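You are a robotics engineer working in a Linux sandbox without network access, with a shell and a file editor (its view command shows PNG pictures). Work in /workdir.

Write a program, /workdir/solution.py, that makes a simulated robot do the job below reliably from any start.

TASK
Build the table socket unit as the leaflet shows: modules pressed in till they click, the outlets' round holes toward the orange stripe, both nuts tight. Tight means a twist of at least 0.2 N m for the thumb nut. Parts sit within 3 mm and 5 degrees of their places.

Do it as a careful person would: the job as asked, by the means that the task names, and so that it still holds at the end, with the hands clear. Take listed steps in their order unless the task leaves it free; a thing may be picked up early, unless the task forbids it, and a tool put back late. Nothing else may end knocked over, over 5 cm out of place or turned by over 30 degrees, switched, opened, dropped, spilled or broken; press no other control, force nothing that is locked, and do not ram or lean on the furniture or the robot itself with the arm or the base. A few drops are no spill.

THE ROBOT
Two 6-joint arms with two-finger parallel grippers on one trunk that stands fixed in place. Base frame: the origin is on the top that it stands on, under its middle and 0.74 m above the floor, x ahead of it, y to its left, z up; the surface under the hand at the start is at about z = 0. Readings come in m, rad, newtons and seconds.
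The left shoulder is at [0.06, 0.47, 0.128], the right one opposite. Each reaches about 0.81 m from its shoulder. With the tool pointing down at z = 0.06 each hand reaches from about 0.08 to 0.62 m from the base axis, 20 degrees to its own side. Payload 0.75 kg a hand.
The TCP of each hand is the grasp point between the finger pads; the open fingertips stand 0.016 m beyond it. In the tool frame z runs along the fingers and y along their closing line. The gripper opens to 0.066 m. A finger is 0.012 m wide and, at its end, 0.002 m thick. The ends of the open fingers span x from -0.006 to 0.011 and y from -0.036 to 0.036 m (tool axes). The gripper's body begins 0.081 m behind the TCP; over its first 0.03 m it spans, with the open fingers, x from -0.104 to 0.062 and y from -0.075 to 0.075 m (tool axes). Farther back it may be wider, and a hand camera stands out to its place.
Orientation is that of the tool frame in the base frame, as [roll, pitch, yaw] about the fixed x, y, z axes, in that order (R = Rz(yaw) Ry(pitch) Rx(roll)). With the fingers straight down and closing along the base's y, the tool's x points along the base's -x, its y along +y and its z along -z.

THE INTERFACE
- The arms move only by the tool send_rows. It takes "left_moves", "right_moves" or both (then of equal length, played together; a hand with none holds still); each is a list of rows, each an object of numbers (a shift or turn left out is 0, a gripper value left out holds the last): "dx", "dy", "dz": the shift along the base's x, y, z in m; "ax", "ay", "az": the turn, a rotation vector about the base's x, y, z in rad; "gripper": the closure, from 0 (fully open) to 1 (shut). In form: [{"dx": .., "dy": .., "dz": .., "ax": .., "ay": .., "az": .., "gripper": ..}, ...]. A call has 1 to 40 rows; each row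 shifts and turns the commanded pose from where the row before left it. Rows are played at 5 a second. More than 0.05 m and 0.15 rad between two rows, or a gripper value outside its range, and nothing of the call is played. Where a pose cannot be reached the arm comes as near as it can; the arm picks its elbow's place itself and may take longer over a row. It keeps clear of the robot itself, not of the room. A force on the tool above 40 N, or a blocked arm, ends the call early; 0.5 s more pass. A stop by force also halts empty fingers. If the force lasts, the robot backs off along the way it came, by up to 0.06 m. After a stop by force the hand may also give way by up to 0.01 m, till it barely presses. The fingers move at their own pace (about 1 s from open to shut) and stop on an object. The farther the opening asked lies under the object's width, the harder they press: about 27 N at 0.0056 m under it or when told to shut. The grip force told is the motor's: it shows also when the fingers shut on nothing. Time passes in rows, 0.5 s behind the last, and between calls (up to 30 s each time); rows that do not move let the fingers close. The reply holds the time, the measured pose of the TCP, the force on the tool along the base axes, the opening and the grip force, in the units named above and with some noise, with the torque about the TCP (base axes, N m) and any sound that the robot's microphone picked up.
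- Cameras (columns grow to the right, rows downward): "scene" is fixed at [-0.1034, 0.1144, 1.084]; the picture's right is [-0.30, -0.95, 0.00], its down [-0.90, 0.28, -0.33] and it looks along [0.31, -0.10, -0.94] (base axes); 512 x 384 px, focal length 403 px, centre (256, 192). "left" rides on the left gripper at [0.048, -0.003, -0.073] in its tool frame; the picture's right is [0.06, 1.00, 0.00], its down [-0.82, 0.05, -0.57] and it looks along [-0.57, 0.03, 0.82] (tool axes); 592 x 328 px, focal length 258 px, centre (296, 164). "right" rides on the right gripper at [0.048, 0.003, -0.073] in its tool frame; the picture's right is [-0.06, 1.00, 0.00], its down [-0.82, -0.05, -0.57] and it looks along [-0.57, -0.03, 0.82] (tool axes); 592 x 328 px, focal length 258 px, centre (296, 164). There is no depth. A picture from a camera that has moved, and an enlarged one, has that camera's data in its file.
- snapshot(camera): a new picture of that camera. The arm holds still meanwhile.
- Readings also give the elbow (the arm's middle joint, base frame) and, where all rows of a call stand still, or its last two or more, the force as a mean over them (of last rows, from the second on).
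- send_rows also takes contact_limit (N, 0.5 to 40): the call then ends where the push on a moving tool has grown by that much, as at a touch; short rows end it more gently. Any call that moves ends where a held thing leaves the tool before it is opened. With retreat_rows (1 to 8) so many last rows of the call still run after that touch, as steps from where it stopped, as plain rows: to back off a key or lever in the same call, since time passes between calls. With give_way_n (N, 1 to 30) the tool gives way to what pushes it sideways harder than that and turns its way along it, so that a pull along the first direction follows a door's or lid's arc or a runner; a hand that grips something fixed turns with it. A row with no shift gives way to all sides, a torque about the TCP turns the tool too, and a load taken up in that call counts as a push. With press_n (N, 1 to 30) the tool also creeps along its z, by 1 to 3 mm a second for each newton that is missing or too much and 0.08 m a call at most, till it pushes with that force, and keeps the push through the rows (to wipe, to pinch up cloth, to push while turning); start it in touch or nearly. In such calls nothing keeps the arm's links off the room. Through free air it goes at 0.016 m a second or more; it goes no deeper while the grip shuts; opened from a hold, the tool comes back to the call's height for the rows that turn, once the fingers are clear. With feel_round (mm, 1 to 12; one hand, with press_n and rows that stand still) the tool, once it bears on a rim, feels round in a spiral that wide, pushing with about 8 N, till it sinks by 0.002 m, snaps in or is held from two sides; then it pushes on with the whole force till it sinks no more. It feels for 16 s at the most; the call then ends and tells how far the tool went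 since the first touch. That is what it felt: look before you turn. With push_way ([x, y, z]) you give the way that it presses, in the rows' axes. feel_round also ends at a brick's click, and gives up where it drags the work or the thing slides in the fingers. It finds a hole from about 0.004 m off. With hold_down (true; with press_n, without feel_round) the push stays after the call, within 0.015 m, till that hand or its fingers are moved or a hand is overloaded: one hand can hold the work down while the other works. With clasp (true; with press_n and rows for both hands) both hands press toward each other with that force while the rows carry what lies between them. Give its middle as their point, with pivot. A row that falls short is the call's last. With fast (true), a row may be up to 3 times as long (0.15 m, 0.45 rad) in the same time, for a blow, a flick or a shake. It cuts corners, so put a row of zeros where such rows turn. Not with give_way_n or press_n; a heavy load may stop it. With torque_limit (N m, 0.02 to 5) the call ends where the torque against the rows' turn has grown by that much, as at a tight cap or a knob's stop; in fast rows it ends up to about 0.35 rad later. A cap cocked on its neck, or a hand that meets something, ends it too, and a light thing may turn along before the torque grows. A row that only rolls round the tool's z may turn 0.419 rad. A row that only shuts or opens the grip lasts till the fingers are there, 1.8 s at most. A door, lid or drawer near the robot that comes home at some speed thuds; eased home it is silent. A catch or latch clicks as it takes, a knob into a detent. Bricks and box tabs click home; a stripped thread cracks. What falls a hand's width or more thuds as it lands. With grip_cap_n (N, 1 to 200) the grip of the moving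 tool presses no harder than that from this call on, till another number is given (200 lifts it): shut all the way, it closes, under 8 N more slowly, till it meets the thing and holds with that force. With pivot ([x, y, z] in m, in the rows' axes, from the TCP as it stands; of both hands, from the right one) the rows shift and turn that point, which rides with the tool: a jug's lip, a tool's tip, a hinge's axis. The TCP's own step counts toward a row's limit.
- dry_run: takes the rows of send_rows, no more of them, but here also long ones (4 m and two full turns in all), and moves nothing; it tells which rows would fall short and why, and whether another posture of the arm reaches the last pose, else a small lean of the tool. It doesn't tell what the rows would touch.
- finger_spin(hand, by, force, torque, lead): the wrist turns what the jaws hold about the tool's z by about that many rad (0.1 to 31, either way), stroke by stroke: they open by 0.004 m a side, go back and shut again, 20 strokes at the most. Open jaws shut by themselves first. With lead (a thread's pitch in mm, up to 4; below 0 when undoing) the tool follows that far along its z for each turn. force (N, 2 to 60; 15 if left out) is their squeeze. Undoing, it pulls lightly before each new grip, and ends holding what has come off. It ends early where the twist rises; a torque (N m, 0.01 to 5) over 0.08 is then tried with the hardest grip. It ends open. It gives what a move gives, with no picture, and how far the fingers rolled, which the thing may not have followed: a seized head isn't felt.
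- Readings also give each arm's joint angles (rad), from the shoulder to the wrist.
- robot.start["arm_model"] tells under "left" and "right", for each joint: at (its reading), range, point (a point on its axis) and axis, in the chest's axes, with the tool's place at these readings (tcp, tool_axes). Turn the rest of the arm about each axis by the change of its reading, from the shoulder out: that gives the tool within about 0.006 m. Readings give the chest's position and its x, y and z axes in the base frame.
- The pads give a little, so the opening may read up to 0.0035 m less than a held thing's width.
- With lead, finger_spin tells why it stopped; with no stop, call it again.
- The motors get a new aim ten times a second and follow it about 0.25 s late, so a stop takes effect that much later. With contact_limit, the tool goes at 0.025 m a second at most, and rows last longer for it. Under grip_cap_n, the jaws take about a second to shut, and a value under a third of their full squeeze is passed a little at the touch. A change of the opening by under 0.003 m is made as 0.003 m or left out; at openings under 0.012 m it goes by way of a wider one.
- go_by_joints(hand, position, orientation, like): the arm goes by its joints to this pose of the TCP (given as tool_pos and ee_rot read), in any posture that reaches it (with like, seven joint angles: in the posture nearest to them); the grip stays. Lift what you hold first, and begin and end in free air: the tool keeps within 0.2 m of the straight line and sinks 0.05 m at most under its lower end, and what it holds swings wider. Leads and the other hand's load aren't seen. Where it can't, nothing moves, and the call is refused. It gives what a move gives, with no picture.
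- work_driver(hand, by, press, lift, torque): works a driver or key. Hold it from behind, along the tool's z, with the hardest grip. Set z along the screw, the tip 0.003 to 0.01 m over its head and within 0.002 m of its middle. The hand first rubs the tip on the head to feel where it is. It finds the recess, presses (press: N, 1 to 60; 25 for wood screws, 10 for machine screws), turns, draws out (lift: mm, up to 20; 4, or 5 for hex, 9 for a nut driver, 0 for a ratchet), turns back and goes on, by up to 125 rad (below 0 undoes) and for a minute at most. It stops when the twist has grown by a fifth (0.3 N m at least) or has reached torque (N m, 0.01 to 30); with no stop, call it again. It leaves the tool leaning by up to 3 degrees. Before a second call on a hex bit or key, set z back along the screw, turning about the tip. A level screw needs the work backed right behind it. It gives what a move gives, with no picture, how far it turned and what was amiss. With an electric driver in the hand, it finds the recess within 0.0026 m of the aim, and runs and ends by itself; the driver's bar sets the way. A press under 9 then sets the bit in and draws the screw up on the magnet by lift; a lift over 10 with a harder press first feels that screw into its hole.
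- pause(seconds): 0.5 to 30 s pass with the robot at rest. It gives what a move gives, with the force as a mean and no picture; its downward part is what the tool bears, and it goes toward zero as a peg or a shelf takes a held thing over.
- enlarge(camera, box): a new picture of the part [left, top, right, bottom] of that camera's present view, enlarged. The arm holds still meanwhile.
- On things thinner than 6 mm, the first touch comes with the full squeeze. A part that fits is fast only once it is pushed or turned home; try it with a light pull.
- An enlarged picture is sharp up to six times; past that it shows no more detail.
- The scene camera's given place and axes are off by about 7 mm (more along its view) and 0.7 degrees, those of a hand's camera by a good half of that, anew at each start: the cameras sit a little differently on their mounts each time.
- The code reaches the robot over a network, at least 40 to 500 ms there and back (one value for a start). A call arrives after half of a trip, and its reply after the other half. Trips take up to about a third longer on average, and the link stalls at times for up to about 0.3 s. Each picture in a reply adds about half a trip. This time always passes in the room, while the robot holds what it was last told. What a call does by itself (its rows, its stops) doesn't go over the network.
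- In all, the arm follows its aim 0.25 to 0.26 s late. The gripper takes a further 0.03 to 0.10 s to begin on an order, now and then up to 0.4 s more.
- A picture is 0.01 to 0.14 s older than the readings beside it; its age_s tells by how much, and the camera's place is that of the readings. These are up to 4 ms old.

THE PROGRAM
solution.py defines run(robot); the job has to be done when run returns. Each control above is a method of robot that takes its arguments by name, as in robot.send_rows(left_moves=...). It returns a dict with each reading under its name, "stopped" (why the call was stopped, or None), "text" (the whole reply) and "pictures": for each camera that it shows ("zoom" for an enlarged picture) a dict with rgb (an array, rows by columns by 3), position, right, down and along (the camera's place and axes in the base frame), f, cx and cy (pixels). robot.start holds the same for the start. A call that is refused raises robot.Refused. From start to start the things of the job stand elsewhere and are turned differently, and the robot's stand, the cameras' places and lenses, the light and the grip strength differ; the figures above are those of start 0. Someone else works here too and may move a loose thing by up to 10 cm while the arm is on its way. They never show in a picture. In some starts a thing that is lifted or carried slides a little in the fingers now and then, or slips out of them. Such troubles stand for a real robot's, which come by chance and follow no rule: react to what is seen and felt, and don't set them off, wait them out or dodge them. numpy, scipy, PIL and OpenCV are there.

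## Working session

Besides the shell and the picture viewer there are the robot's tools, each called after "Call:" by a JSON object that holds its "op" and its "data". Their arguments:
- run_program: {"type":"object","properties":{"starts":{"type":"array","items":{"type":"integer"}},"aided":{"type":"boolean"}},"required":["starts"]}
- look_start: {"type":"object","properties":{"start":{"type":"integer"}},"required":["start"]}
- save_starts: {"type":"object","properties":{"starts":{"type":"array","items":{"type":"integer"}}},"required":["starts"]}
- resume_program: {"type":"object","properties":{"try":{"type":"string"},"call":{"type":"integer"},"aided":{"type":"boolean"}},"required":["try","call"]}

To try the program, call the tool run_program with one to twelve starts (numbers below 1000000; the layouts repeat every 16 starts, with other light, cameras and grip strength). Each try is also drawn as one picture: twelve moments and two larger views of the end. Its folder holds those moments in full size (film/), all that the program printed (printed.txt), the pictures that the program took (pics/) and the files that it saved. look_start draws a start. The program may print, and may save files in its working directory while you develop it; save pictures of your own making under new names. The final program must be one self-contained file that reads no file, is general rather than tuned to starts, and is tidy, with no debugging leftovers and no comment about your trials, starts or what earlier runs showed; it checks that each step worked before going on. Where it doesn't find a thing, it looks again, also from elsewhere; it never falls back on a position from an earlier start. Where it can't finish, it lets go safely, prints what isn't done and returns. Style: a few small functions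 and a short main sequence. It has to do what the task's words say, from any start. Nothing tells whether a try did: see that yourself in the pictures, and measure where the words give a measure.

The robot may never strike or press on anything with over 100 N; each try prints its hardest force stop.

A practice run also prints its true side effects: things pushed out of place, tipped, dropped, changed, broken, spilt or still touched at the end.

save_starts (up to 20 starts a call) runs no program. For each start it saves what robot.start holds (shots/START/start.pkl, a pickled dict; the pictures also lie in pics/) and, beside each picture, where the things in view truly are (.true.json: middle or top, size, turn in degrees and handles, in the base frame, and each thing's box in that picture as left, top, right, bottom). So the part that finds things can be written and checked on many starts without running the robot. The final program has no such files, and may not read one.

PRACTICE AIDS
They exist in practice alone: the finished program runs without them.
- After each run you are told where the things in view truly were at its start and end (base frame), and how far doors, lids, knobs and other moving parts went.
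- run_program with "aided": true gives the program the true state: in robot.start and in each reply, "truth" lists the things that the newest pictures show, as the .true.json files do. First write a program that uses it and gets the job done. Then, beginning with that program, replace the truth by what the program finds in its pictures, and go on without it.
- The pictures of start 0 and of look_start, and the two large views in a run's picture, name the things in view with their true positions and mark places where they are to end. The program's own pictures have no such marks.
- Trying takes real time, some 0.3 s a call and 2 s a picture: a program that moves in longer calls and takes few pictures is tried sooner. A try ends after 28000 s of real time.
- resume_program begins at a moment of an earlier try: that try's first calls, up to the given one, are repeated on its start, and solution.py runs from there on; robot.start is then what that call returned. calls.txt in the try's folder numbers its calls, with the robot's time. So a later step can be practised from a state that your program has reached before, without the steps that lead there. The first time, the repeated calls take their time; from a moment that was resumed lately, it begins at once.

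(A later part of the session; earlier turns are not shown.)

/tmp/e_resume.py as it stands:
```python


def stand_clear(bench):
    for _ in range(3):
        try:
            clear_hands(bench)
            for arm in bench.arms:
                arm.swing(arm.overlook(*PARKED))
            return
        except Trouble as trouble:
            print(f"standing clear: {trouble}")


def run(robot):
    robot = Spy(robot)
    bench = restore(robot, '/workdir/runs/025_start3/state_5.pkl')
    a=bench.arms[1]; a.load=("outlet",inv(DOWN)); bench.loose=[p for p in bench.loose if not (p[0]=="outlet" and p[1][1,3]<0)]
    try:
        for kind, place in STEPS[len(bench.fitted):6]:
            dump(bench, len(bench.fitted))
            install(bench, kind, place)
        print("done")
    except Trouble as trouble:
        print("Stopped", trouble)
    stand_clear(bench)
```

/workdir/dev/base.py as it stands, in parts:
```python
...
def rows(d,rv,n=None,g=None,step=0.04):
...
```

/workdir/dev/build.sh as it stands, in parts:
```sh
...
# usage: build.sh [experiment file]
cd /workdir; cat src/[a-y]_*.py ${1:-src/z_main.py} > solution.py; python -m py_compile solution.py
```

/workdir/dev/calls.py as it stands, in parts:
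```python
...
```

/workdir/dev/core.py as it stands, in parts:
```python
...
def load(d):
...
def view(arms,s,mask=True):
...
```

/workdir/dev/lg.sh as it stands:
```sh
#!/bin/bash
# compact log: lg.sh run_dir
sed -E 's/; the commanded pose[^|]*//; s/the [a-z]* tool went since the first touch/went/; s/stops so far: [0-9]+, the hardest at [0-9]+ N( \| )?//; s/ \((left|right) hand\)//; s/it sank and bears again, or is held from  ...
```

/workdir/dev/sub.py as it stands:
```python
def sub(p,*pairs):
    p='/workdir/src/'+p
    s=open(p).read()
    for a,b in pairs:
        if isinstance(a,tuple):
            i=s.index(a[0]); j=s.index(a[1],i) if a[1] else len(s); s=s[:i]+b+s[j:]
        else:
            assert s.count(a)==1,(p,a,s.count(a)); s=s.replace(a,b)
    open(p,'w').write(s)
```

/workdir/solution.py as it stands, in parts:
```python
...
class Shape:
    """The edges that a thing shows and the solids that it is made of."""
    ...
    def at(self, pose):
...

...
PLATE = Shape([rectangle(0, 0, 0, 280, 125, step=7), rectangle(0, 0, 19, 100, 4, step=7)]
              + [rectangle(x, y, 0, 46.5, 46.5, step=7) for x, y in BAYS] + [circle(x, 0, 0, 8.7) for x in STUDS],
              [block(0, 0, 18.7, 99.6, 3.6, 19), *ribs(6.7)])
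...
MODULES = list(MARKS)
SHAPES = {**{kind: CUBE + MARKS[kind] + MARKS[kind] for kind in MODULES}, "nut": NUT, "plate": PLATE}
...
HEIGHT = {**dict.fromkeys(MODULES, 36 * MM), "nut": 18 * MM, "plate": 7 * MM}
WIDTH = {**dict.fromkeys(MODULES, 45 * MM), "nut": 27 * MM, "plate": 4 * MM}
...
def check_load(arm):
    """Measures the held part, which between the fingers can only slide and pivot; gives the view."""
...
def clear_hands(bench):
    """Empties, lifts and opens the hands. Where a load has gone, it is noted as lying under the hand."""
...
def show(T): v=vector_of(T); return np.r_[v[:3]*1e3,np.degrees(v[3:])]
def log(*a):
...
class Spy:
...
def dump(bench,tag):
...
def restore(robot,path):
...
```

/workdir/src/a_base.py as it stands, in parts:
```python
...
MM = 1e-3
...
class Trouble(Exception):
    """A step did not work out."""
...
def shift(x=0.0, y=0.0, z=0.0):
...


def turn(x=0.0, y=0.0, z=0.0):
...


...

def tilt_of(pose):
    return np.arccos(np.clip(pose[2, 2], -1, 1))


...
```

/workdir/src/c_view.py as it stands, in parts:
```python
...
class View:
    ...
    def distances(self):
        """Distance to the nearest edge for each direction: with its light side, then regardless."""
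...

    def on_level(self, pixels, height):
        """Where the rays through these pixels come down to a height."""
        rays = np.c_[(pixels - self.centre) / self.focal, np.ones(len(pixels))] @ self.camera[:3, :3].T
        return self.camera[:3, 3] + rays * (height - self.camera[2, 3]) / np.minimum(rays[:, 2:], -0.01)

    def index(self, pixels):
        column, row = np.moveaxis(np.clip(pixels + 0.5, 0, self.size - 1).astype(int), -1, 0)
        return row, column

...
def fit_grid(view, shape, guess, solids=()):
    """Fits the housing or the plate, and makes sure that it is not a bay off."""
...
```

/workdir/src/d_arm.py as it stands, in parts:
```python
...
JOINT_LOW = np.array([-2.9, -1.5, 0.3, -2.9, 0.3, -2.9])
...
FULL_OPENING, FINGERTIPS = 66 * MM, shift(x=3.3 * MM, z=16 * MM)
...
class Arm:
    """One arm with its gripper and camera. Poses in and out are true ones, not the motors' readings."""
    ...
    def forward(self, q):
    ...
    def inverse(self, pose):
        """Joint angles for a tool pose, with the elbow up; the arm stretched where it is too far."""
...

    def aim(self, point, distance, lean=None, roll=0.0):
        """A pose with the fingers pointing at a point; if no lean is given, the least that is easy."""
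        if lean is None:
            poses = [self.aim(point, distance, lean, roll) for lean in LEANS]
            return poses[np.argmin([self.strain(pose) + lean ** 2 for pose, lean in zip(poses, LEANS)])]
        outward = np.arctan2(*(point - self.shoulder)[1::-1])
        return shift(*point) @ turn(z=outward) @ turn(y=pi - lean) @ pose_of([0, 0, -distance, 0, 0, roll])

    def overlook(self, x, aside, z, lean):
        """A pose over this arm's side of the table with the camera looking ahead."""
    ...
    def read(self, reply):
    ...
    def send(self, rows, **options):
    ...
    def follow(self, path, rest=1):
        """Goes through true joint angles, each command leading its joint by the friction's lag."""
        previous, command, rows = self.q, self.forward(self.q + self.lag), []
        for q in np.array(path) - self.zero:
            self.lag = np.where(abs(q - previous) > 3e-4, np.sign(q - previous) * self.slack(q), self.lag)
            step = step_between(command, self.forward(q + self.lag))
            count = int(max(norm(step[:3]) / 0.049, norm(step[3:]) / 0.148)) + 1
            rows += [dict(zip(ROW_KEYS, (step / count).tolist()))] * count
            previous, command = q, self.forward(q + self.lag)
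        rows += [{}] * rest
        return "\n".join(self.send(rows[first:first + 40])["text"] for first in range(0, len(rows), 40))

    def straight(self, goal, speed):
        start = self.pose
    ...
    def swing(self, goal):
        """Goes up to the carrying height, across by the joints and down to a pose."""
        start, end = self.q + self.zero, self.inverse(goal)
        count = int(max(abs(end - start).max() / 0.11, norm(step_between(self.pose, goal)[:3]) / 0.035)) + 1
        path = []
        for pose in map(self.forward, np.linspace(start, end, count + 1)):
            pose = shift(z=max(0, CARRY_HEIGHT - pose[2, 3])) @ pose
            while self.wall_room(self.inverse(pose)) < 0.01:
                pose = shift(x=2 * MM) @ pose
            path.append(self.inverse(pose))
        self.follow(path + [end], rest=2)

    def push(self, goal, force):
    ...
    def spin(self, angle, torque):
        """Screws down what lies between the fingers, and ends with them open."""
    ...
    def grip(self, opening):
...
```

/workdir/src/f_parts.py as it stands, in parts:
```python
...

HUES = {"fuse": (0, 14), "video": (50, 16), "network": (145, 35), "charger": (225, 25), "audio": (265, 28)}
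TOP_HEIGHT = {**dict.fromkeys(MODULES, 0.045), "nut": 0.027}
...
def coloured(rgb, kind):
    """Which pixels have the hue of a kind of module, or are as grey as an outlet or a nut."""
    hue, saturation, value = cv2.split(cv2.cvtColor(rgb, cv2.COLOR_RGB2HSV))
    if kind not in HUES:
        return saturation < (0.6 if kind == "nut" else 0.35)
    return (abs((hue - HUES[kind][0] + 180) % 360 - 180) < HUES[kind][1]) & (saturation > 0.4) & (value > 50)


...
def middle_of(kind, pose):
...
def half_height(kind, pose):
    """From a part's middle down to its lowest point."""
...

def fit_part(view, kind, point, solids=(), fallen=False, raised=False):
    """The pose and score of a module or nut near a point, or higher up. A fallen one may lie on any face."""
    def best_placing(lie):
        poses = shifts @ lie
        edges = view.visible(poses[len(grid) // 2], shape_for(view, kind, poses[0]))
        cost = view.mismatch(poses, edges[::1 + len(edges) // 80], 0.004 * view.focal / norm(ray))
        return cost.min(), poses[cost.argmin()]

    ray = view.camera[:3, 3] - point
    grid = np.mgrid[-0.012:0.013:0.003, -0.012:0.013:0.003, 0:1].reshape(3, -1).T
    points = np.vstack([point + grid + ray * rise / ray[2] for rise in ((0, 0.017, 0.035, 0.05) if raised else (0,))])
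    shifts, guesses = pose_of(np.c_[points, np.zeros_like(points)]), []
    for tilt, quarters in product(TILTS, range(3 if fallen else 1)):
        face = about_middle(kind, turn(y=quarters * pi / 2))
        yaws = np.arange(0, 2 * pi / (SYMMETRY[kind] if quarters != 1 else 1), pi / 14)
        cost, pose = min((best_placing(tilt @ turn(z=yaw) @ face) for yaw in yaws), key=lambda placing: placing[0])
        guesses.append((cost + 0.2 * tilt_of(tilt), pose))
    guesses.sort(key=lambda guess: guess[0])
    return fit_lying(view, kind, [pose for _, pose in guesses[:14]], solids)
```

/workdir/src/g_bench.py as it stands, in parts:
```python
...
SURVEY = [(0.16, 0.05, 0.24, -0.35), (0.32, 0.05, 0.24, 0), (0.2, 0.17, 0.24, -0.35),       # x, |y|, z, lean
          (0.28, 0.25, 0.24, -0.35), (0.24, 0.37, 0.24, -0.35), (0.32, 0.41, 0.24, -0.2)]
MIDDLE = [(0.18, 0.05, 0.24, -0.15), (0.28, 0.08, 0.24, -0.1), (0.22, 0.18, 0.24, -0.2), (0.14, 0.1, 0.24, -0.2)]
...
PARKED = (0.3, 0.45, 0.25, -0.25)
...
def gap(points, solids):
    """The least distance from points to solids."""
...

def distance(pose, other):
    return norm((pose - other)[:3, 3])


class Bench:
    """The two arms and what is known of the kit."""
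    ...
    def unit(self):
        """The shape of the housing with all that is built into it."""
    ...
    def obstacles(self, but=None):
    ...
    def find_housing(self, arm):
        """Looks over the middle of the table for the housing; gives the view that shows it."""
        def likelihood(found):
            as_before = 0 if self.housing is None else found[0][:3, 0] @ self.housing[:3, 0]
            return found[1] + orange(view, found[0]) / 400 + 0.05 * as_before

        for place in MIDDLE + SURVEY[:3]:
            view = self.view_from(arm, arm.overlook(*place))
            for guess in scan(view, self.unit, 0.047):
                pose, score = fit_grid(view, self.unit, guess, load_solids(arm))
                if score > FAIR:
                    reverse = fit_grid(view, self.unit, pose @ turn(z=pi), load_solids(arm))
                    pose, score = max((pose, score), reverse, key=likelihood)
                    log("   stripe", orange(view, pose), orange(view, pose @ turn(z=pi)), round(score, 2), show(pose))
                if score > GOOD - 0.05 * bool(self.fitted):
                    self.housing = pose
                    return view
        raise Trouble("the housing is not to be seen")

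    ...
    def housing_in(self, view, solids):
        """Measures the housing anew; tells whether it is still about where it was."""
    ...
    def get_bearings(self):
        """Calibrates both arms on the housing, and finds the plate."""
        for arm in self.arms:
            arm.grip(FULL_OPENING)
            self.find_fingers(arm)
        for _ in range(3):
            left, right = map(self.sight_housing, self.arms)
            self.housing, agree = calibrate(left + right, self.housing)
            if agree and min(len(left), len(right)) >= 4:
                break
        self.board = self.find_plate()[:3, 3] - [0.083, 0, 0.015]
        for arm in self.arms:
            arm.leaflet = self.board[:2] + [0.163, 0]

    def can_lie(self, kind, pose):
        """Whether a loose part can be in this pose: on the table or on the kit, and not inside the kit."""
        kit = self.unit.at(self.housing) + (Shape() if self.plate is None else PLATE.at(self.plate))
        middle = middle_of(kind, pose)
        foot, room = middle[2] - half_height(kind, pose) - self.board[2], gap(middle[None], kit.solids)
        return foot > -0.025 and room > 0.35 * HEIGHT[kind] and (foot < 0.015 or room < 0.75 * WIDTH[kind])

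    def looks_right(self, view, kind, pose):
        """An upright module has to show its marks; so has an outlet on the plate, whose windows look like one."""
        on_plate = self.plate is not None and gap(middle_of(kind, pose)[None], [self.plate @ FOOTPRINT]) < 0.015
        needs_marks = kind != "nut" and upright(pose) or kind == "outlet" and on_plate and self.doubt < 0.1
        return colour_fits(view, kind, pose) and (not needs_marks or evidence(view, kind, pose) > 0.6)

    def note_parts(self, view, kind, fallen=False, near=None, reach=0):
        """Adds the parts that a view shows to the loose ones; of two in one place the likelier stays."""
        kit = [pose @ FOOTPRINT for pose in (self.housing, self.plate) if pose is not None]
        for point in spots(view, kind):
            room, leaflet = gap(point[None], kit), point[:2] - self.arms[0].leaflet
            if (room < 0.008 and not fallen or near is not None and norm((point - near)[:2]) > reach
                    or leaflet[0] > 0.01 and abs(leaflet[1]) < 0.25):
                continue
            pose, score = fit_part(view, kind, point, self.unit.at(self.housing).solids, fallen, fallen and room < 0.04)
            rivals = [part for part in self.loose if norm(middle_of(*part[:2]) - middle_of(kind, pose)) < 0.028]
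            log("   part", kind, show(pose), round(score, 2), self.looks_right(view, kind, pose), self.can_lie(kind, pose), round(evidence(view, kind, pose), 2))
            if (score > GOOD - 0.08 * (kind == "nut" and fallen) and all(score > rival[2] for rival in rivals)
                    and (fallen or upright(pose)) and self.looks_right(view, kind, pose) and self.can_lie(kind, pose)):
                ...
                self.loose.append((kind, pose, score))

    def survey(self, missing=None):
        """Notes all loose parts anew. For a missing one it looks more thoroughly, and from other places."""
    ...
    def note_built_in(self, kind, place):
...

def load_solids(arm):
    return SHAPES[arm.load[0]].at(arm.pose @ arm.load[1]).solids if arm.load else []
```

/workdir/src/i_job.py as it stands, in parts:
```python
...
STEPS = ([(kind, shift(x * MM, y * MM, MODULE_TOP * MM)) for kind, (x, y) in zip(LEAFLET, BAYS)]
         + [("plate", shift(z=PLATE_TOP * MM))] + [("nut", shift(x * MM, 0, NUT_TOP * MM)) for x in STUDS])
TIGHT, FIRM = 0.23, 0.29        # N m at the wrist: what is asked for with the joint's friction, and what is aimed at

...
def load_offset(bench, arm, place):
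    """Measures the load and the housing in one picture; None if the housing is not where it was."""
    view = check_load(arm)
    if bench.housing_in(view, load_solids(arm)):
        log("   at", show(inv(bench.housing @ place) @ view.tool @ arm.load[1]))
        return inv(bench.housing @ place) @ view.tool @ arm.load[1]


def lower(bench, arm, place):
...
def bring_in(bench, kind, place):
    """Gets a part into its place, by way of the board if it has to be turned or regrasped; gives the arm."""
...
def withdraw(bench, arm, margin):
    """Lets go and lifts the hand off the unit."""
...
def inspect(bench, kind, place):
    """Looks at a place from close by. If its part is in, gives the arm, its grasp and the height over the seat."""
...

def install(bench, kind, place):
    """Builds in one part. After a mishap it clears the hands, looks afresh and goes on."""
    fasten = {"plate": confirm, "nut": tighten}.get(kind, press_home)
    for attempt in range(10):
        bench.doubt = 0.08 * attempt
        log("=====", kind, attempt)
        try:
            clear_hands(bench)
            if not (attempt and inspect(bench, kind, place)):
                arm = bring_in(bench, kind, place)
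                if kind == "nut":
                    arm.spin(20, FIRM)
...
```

```bash
cd /workdir && for s in 20 25; do bash dev/lg.sh runs/028_start$s | grep -B4 -A2 -E "twist \[.{50,}" | cut -c1-170; echo; done; grep -l "shut on nothing\|out of reach" runs/028*/log.txt; for d in runs/028*; do bash dev/lg.sh $d | sed -n '/===== nut/,$p' | grep -B3 -A4 "shut on nothing\|out of reach" | cut -c1-170; done
```

```text
[1443] twist [ 0. -0.01 0.03 0.02 0.02]
[1479] # 484 finger_spin fingers rolled: 2.985 | strokes: 4 | stopped: it turns too hard, or the strokes slip, at about 0.26 N m
[1486] H [ 1.18 -0.35 0.07 0.01 0. -0.23] 0.76
[1486] seat [ 0.69 -0.3 0.8 0.6 0.99 4.88] 0.8
[1513] twist [0. 0.12 0.22 0.21 0.15 0.15 0.1 0.13 0.21 0.23 0.29 0.28 0.34 0.41]
[1520] H [ 0.21 -0.04 -0.16 -0.11 0.02 0.01] 0.74
[1520] seat [ 0.3 -0.32 0.6 0.74 1.03 3.76] 0.79

[1112] twist [0. 0.07 0.06 0.03 0.01]
[1166] # 447 finger_spin fingers rolled: 8.465 | strokes: 6 | stopped: the twist at the wrist rose to the torque asked for
[1172] H [ 0.86 0.1 -0.29 0.02 -0.12 0.14] 0.83
[1172] seat [-0.45 -0.42 0.98 0.3 -0.47 2.17] 0.74
[1197] twist [0. 0.19 0.29 0.22 0.21 0.24 0.22 0.19 0.17 0.17 0.08 0.17 0.17 0.22 0.33 0.29]
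[1203] H [-0.01 -0.1 0.06 0.04 0.03 -0.09] 0.83
[1203] seat [-0.36 -0.44 0.84 0.62 -0.28 1.15] 0.75

runs/028_start18/log.txt
runs/028_start19/log.txt
runs/028_start25/log.txt
runs/028_start27/log.txt
[1305] H [-0.03 -0.27 0.39 -0.02 0.03 -0.08] 0.8
[1305] seat [ 0.42 0.33 0.49 0.5 1.59 -11.9 ] 0.79
[1318] twist [0. 0.03 0.05 0.03 0.02]
[1339] # 448 finger_spin fingers rolled: 1.78 | strokes: 2 | stopped: the grip shut on nothing
[1349] H [ 4.83 -1.46 -0.25 0.01 0.04 -0.72] 0.79
[1349] seat [ 0.36 0.31 0.45 0.65 1.4 -12.05] 0.79
[1362] twist [0. 0.15 0.26 0.38 0.38]
[1367] H [-0.09 -0.31 0.28 -0.05 0.05 0.01] 0.78
[1444] H [-1.58 -0.09 -0.15 0.05 -0.07 -0.24] 0.75
[1444] seat [ 0.28 0.43 -0.12 0.98 1.49 -2.49] 0.74
[1456] twist [0. 0.05 0.02 0.05 0.07]
[1519] # 496 finger_spin fingers rolled: 3.089 | strokes: 3 | stopped: the grip shut on nothing
[1526] H [ 9.27 0.29 -0.16 -0.1 0.27 0.01] 0.8
[1526] seat [ 0.38 -0.01 0.39 0.66 1.19 -8.08] 0.69
[1538] twist [0. 0.18 0.3 0.37]
[1543] H [ 0.07 -0.13 -0.26 0.01 -0.06 0. ] 0.81
[1249] H [ 0.12 -0.04 0.02 0.1 -0.04 -0.21] 0.77
[1249] seat [ 0.15 -0.19 -0. 0.58 1.12 8.71] 0.77
[1268] twist [0. 0.04 0.09 0.11 0.13 0.16 0.18 0.26 0.28 0.3 0.31]
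[1270] # 457 send_rows right hand out of reach, approached as far as the arm can: row 1 (row 1: the arm can't take that pose from this posture; short by 0.0 m and 0.052 r
[1274] H [ 0.36 0. 0.19 0.07 -0.04 -0.06] 0.76
[1274] seat [ 0.14 -0.09 -0.03 0.55 1.18 7.85] 0.75
```

```bash
cd /workdir && bash dev/lg.sh runs/028_start27 | tail -16 | head -12| cut -c1-150; python dev/calls.py runs/028_start27 440 458 | cut -c1-150; sed -n '/^## 455 /,/^## 456/p' runs/028_start27/replies.txt | grep -E "right_(joint|wrist|grip)|allow"; python - <<'E'
import pickle
s=pickle.load(open('/workdir/shots/1/start.pkl','rb')); print(s['arm_model']['right']['range'])
E
```

```text
[1025] H [-0.38 0.3 0.05 0.18 0.27 0.04] 0.75
[1025] at [-0.65 -0.53 8.87 0.94 -0.56 -1.89]
[1090] # 414 finger_spin fingers rolled: 18.85 | strokes: 7
[1100] H [ 1.1 -0.71 0.18 0.11 -0.36 -0.47] 0.75
[1100] seat [0.08 0.04 4.61 0.25 1.05 7.18] 0.72
[1194] # 423 finger_spin fingers rolled: 18.326 | strokes: 7
[1204] H [ 0.19 -1.56 -0.08 -0.19 -0.06 -0.5 ] 0.75
[1204] seat [ 0.24 -0.61 1.06 0.13 1.41 -10.97] 0.76
[1216] twist [0. 0.06 0.05 0.03 0.01]
[1243] # 437 finger_spin fingers rolled: 3.595 | strokes: 4 | stopped: the twist at the wrist rose to the torque asked for
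[1249] H [ 0.12 -0.04 0.02 0.1 -0.04 -0.21] 0.77
[1249] seat [ 0.15 -0.19 -0. 0.58 1.12 8.71] 0.77
440right:1                         1246.5 [0.2609, -0.1553, 0.1026] [-3.091, -0.021, -2.672] 0.066 [-0.6, -0.2, -2.6] , 0.56] 
441right:10                        1249.1 [0.2599, -0.1534, 0.1162] [-3.13, -0.03, -2.054] 0.066 [0.6, 0.3, 1.5]  -0.07] 
443right:1                         1252.6 [0.2595, -0.1539, 0.1156] [-3.131, -0.033, -2.054] 0.035 [-0.3, 0.5, 1.5]  -0.07] 
444right:2                         1253.6 [0.2624, -0.1541, 0.0964] [-3.109, -0.023, -2.066] 0.035 [1.3, 0.7, 2.4] -0.044] 
445right:4                         1255.0 [0.2605, -0.1547, 0.076] [-3.11, -0.03, -2.065] 0.035 [0.0, 1.8, 1.3]  -0.04] 
446right:1                         1256.0 [0.2607, -0.1548, 0.0758] [-3.109, -0.03, -2.065] 0.0257 [0.5, 0.5, 8.4]  -0.04] 
447right:3                         1257.3 [0.2607, -0.1547, 0.0757] [-3.109, -0.028, -2.073] 0.0257 [0.6, 0.7, 9.5] -0.031] 
448right:3                         1258.5 [0.2607, -0.1547, 0.0757] [-3.108, -0.026, -2.089] 0.0257 [1.4, 1.3, 6.4] -0.014] 
449right:3                         1259.7 [0.2607, -0.1547, 0.0756] [-3.11, -0.026, -2.108] 0.0257 [1.4, 1.5, 6.4] 1, 0.0] 
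450right:3                         1260.9 [0.2608, -0.1546, 0.0755] [-3.11, -0.024, -2.126] 0.0257 [1.9, 1.3, 6.7]  0.019] 
451right:3                         1262.1 [0.2608, -0.1546, 0.0755] [-3.11, -0.023, -2.145] 0.0254 [1.7, 1.3, 6.7]  0.037] 
452right:3                         1263.3 [0.2608, -0.1547, 0.0755] [-3.11, -0.023, -2.156] 0.0254 [2.6, 2.7, 4.0]  0.049] 
453right:3                         1264.5 [0.2609, -0.1547, 0.0755] [-3.108, -0.023, -2.169] 0.0254 [1.1, 0.9, 6.7]  0.063] 
454right:3                         1265.8 [0.2608, -0.1547, 0.0755] [-3.109, -0.021, -2.187] 0.0254 [1.9, 1.3, 6.7] , 0.08] 
455right:3                         1267.0 [0.2607, -0.1549, 0.0755] [-3.109, -0.021, -2.204] 0.0254 [1.3, 0.7, 1.7]  0.099] 
456right:3                         1268.2 [0.2607, -0.1549, 0.0755] [-3.108, -0.021, -2.213] 0.0254 [1.6, 0.3, 7.2]  0.105] 
457right:1                         1269.6 [0.2607, -0.1549, 0.0755] [-3.109, -0.023, -2.215] 0.0337 [-0.4, 0.9, 0.9]  0.106] 
458right:5                         1271.2 [0.2609, -0.1542, 0.1065] [-3.108, -0.016, -2.217] 0.0337 [0.8, -0.2, -2.4]  0.106] 
right_wrist_torque: [0.08, -0.09, 0.3]
right_gripper_force: 24.8
right_joint angles: [1.021, 0.178, 0.0, 1.869, -0.035, 1.121, 0.099]
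right joints allow a turn about the tool's z of: [2.793, -3.142]
[[-3.05433, 3.05433], [-1.81514, 1.22173], [0.0, 0.0], [0.03491, 3.10669], [-3.05433, 3.05433], [-1.8326, 2.19911], [-3.05433, 3.05433]]
```

```bash
cd /workdir && python - <<'E'
exec(open('dev/sub.py').read())
sub('f_parts.py',
('HUES = {"fuse": (0, 14), "video": (50, 16), "network": (145, 35), "charger": (225, 25), "audio": (265, 28)}',
 'HUES = {"fuse": (356, 19), "video": (57, 19), "network": (152, 38), "charger": (217, 19), "audio": (254, 29)}'),
('(saturation > 0.4)','(saturation > 0.37)'),
('def fit_part(view, kind, point, solids=(), fallen=False, raised=False):\n    """The pose and score of a module or nut near a point, or higher up. A fallen one may lie on any face."""',
 'def fit_part(view, kind, point, solids=(), fallen=False):\n    """The pose and score of a module or nut near a point. A fallen one may lie on any face, and higher up."""'),
('if raised else (0,))','if fallen else (0,))'))
sub('g_bench.py',
(('    def can_lie(','    def looks_right('),'''    def can_lie(self, kind, pose):
        """Whether a loose part can be in this pose: not inside the kit nor, unless its colour proves it, in the air."""
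        kit = self.unit.at(self.housing) + (Shape() if self.plate is None else PLATE.at(self.plate))
        middle = middle_of(kind, pose)
        foot = middle[2] - half_height(kind, pose) - self.board[2]
        borne = foot < 0.015 or gap(middle[None], self.obstacles()) < 0.75 * WIDTH[kind] or kind in HUES
        return borne and foot > -0.025 and gap(middle[None], kit.solids) > 0.35 * HEIGHT[kind]

'''),
(', fallen, fallen and room < 0.04)',', fallen)'),
('''        """Looks over the middle of the table for the housing; gives the view that shows it."""
''','''        """Looks over the middle of the table for the housing, with an empty hand; gives the view that shows it."""
'''),
('''        for place in MIDDLE + SURVEY[:3]:
''','''        arm = next(other for other in (arm, *self.arms) if not other.load)
        for place in MIDDLE + SURVEY[:3]:
'''),
('fit_grid(view, self.unit, guess, load_solids(arm))','fit_grid(view, self.unit, guess)'),
('pose @ turn(z=pi), load_solids(arm))','pose @ turn(z=pi))'),
(('\n\ndef load_solids',None),''),
('''        """Calibrates both arms on the housing, and finds the plate."""
        for arm in self.arms:
            arm.grip(FULL_OPENING)
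''','''        """Calibrates both arms on the housing, and finds the plate and the loose parts."""
        for arm in self.arms:
'''),
('''            arm.leaflet = self.board[:2] + [0.163, 0]
''','''            arm.leaflet = self.board[:2] + [0.163, 0]
        self.survey()
'''))
sub('d_arm.py',
('''        return "\\n".join(self.send(rows[first:first + 40])["text"] for first in range(0, len(rows), 40))
''','''        report = "\\n".join(self.send(rows[first:first + 40])["text"] for first in range(0, len(rows), 40))
        if distance(self.pose, self.forward(path[-1])) > 0.04:
            raise Trouble(f"the {self.side} arm fell short")
        return report
'''),
('''                pose = shift(x=2 * MM) @ pose
''','''                pose = shift(x=2 * MM) @ pose
            while self.inverse(pose)[2] < JOINT_LOW[2] + 0.1:
                pose = shift(*(self.shoulder - pose[:3, 3])[:2] / 200) @ pose
'''),
('def aim(self, point, distance, lean=None, roll=0.0):\n        """A pose with the fingers pointing at a point; if','def aim(self, point, back, lean=None, roll=0.0):\n        """A pose with the fingers pointing at a point from some way back; if'),
('self.aim(point, distance, lean, roll)','self.aim(point, back, lean, roll)'),
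('-distance, 0, 0, roll','-back, 0, 0, roll'))
sub('g_bench.py',('''def distance(pose, other):
    return norm((pose - other)[:3, 3])


''',''))
sub('a_base.py',('def tilt_of(pose):','''def distance(pose, other):
    return norm((pose - other)[:3, 3])


def tilt_of(pose):'''))
sub('i_job.py',
('''    view = check_load(arm)
    if bench.housing_in(view, load_solids(arm)):
        log("   at", show(inv(bench.housing @ place) @ view.tool @ arm.load[1]))
        return inv(bench.housing @ place) @ view.tool @ arm.load[1]
''','''    view = check_load(arm)
    kind, held = arm.load
    if bench.housing_in(view, SHAPES[kind].at(view.tool @ held).solids):
        log("   at", show(inv(bench.housing @ place) @ view.tool @ held))
        return inv(bench.housing @ place) @ view.tool @ held
'''),
(('def install(',None),'''def install(bench, kind, place):
    """Builds in one part. After a mishap it may be in its place already."""
    if not (bench.doubt and inspect(bench, kind, place)):
        arm = bring_in(bench, kind, place)
        if kind == "nut":
            arm.spin(20, FIRM)
        withdraw(bench, arm, 0.0045 if kind in MODULES else 0.01)
    {"plate": confirm, "nut": tighten}.get(kind, press_home)(bench, kind, place)
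    bench.note_built_in(kind, place)
'''))
open('src/z_main.py','w').write('''

def stand_clear(bench):
    for arm in bench.arms:
        arm.swing(arm.overlook(*PARKED))


def persist(bench, step, *arguments):
    """Takes a step, with empty hands, till it works out; tells whether it did."""
    for attempt in range(ATTEMPTS):
        bench.doubt = 0.08 * attempt
        log("=====", arguments[0] if arguments else step.__name__, attempt)
        try:
            clear_hands(bench)
            step(bench, *arguments)
            return True
        except (Trouble, bench.robot.Refused) as trouble:
            log("TROUBLE", trouble)
            print(f"Mishap: {trouble}")
    return False


def run(robot):
    robot = Spy(robot)  # dev
    bench = Bench(robot)
    if persist(bench, Bench.get_bearings):
        for kind, place in STEPS:
            dump(bench, len(bench.fitted))  # dev
            if not persist(bench, install, kind, place):
                break
    if len(bench.fitted) == len(STEPS):  # dev
        kind, place = STEPS[-2]; bench.fitted.pop(-2); persist(bench, tighten, kind, place); bench.fitted.append((kind, place))  # dev
    persist(bench, stand_clear)
    undone = [kind for kind, _ in STEPS[len(bench.fitted):]]
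    print(f"Not built in: {', '.join(undone)}." if undone else "The socket unit is built.")
''')
sub('i_job.py',('TIGHT, FIRM =','ATTEMPTS = 10\nTIGHT, FIRM ='))
E
cat > dev/chaos.py <<'E'

ATTEMPTS = 6
_RNG=np.random.default_rng(); _swing=Arm.swing; _send=Arm.send; _DROPS={}
def _chaos_swing(self,goal):
    self._drop=False
    if self.load and sys._getframe(2).f_code.co_name=='lower':
        kind=self.load[0]; key=kind if kind in('nut','plate') else 'mod'
        if _RNG.random()<CHAOS[key] and _DROPS.get(key,0)<MAXDROPS[key]: self._drop=True; _DROPS[key]=_DROPS.get(key,0)+1
    _swing(self,goal)
def _chaos_send(self,rows,**o):
    if getattr(self,'_drop',False):
        self._drop=False; k=int(_RNG.integers(2,max(3,len(rows)-1))); rows=[dict(r) for r in rows[:k+1]]
        rows[k-1]['gripper']=float(np.clip(1-(self.opening+.016)/FULL_OPENING,0,1))
        _send(self,rows); log('DROP',self.load[0],k,show(self.pose)); raise Trouble('injected')
    return _send(self,rows,**o)
import sys
Arm.swing=_chaos_swing; Arm.send=_chaos_send
E
cat > dev/mk_chaos.sh <<'E'
#!/bin/bash
# mk_chaos.sh 'CHAOS=dict(mod=..,plate=..,nut=..); MAXDROPS=dict(...)'
cd /workdir; cat src/z_main.py dev/chaos.py > /tmp/e_chaos.py; echo "$1" >> /tmp/e_chaos.py; bash dev/build.sh /tmp/e_chaos.py
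E
cat > dev/mk_resume.sh <<'E'
#!/bin/bash
# mk_resume.sh run_dir state_tag last_step(excl) 'extra python' ['module level python']
cd /workdir
sed -n '1,/^def run/p' src/z_main.py > /tmp/e_resume.py
cat >> /tmp/e_resume.py <<F
    robot = Spy(robot)
    bench = restore(robot, '/workdir/$1/state_$2.pkl')
    $4
    for kind, place in STEPS[len(bench.fitted):$3]:
        dump(bench, len(bench.fitted))
        if not persist(bench, install, kind, place): print('FAILED', kind); break
    persist(bench, stand_clear)
F
[ -n "$5" ] && { cat dev/chaos.py >> /tmp/e_resume.py; echo "$5" >> /tmp/e_resume.py; }
bash dev/build.sh /tmp/e_resume.py
python -c "import pickle;print('call',pickle.load(open('$1/state_$2.pkl','rb'))['n'])"
E
cat > dev/undef.py <<'E'
import ast,builtins,sys
t=ast.parse(open('/workdir/solution.py').read()); D=set(dir(builtins)); U={}
for n in ast.walk(t):
    if isinstance(n,(ast.FunctionDef,ast.ClassDef)): D.add(n.name)
    elif isinstance(n,ast.arg): D.add(n.arg)
    elif isinstance(n,ast.alias): D.add((n.asname or n.name).split('.')[0])
    elif isinstance(n,ast.ExceptHandler) and n.name: D.add(n.name)
    elif isinstance(n,ast.Name): (U.setdefault(n.id,n.lineno) if isinstance(n.ctx,ast.Load) else D.add(n.id))
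A={n.attr for n in ast.walk(t) if isinstance(n,ast.Attribute)}
print('undefined',{k:v for k,v in U.items() if k not in D},'unused',[k for k in D-set(dir(builtins))-set(U)-A if k[0]!='_'])
E
grep -n "distance" src/c_view.py | head; bash dev/mk_chaos.sh 'CHAOS=dict(mod=.3,plate=.6,nut=.6); MAXDROPS=dict(mod=3,plate=1,nut=2)'; python dev/undef.py
```

```text
24:    def distances(self):
34:        maps = np.array([cv2.distanceTransform(np.uint8(~found), cv2.DIST_L2, 3) for found in near])
77:        distance = self.distances[(direction % DIRECTIONS + DIRECTIONS * (edges[:, 6] == EITHER), *where)]
78:        return (np.where(self.free[where], np.minimum(distance / reach, 1), 0.7).sum(-1) + 1) / (len(edges) + 1)
undefined {} unused ['run', 'now', 'restore', 'on_level']
```

```bash
cd /workdir && python - <<'E'
exec(open('dev/sub.py').read())
sub('c_view.py',
('        distance = self.distances[','        away = self.distances['),('np.minimum(distance / reach, 1)','np.minimum(away / reach, 1)'),
(('    def on_level(','    def index('),''))
E
bash dev/mk_chaos.sh 'CHAOS=dict(mod=.3,plate=.6,nut=.6); MAXDROPS=dict(mod=3,plate=1,nut=2)'; python dev/undef.py
```

```text
undefined {} unused ['now', 'run', 'restore']
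```

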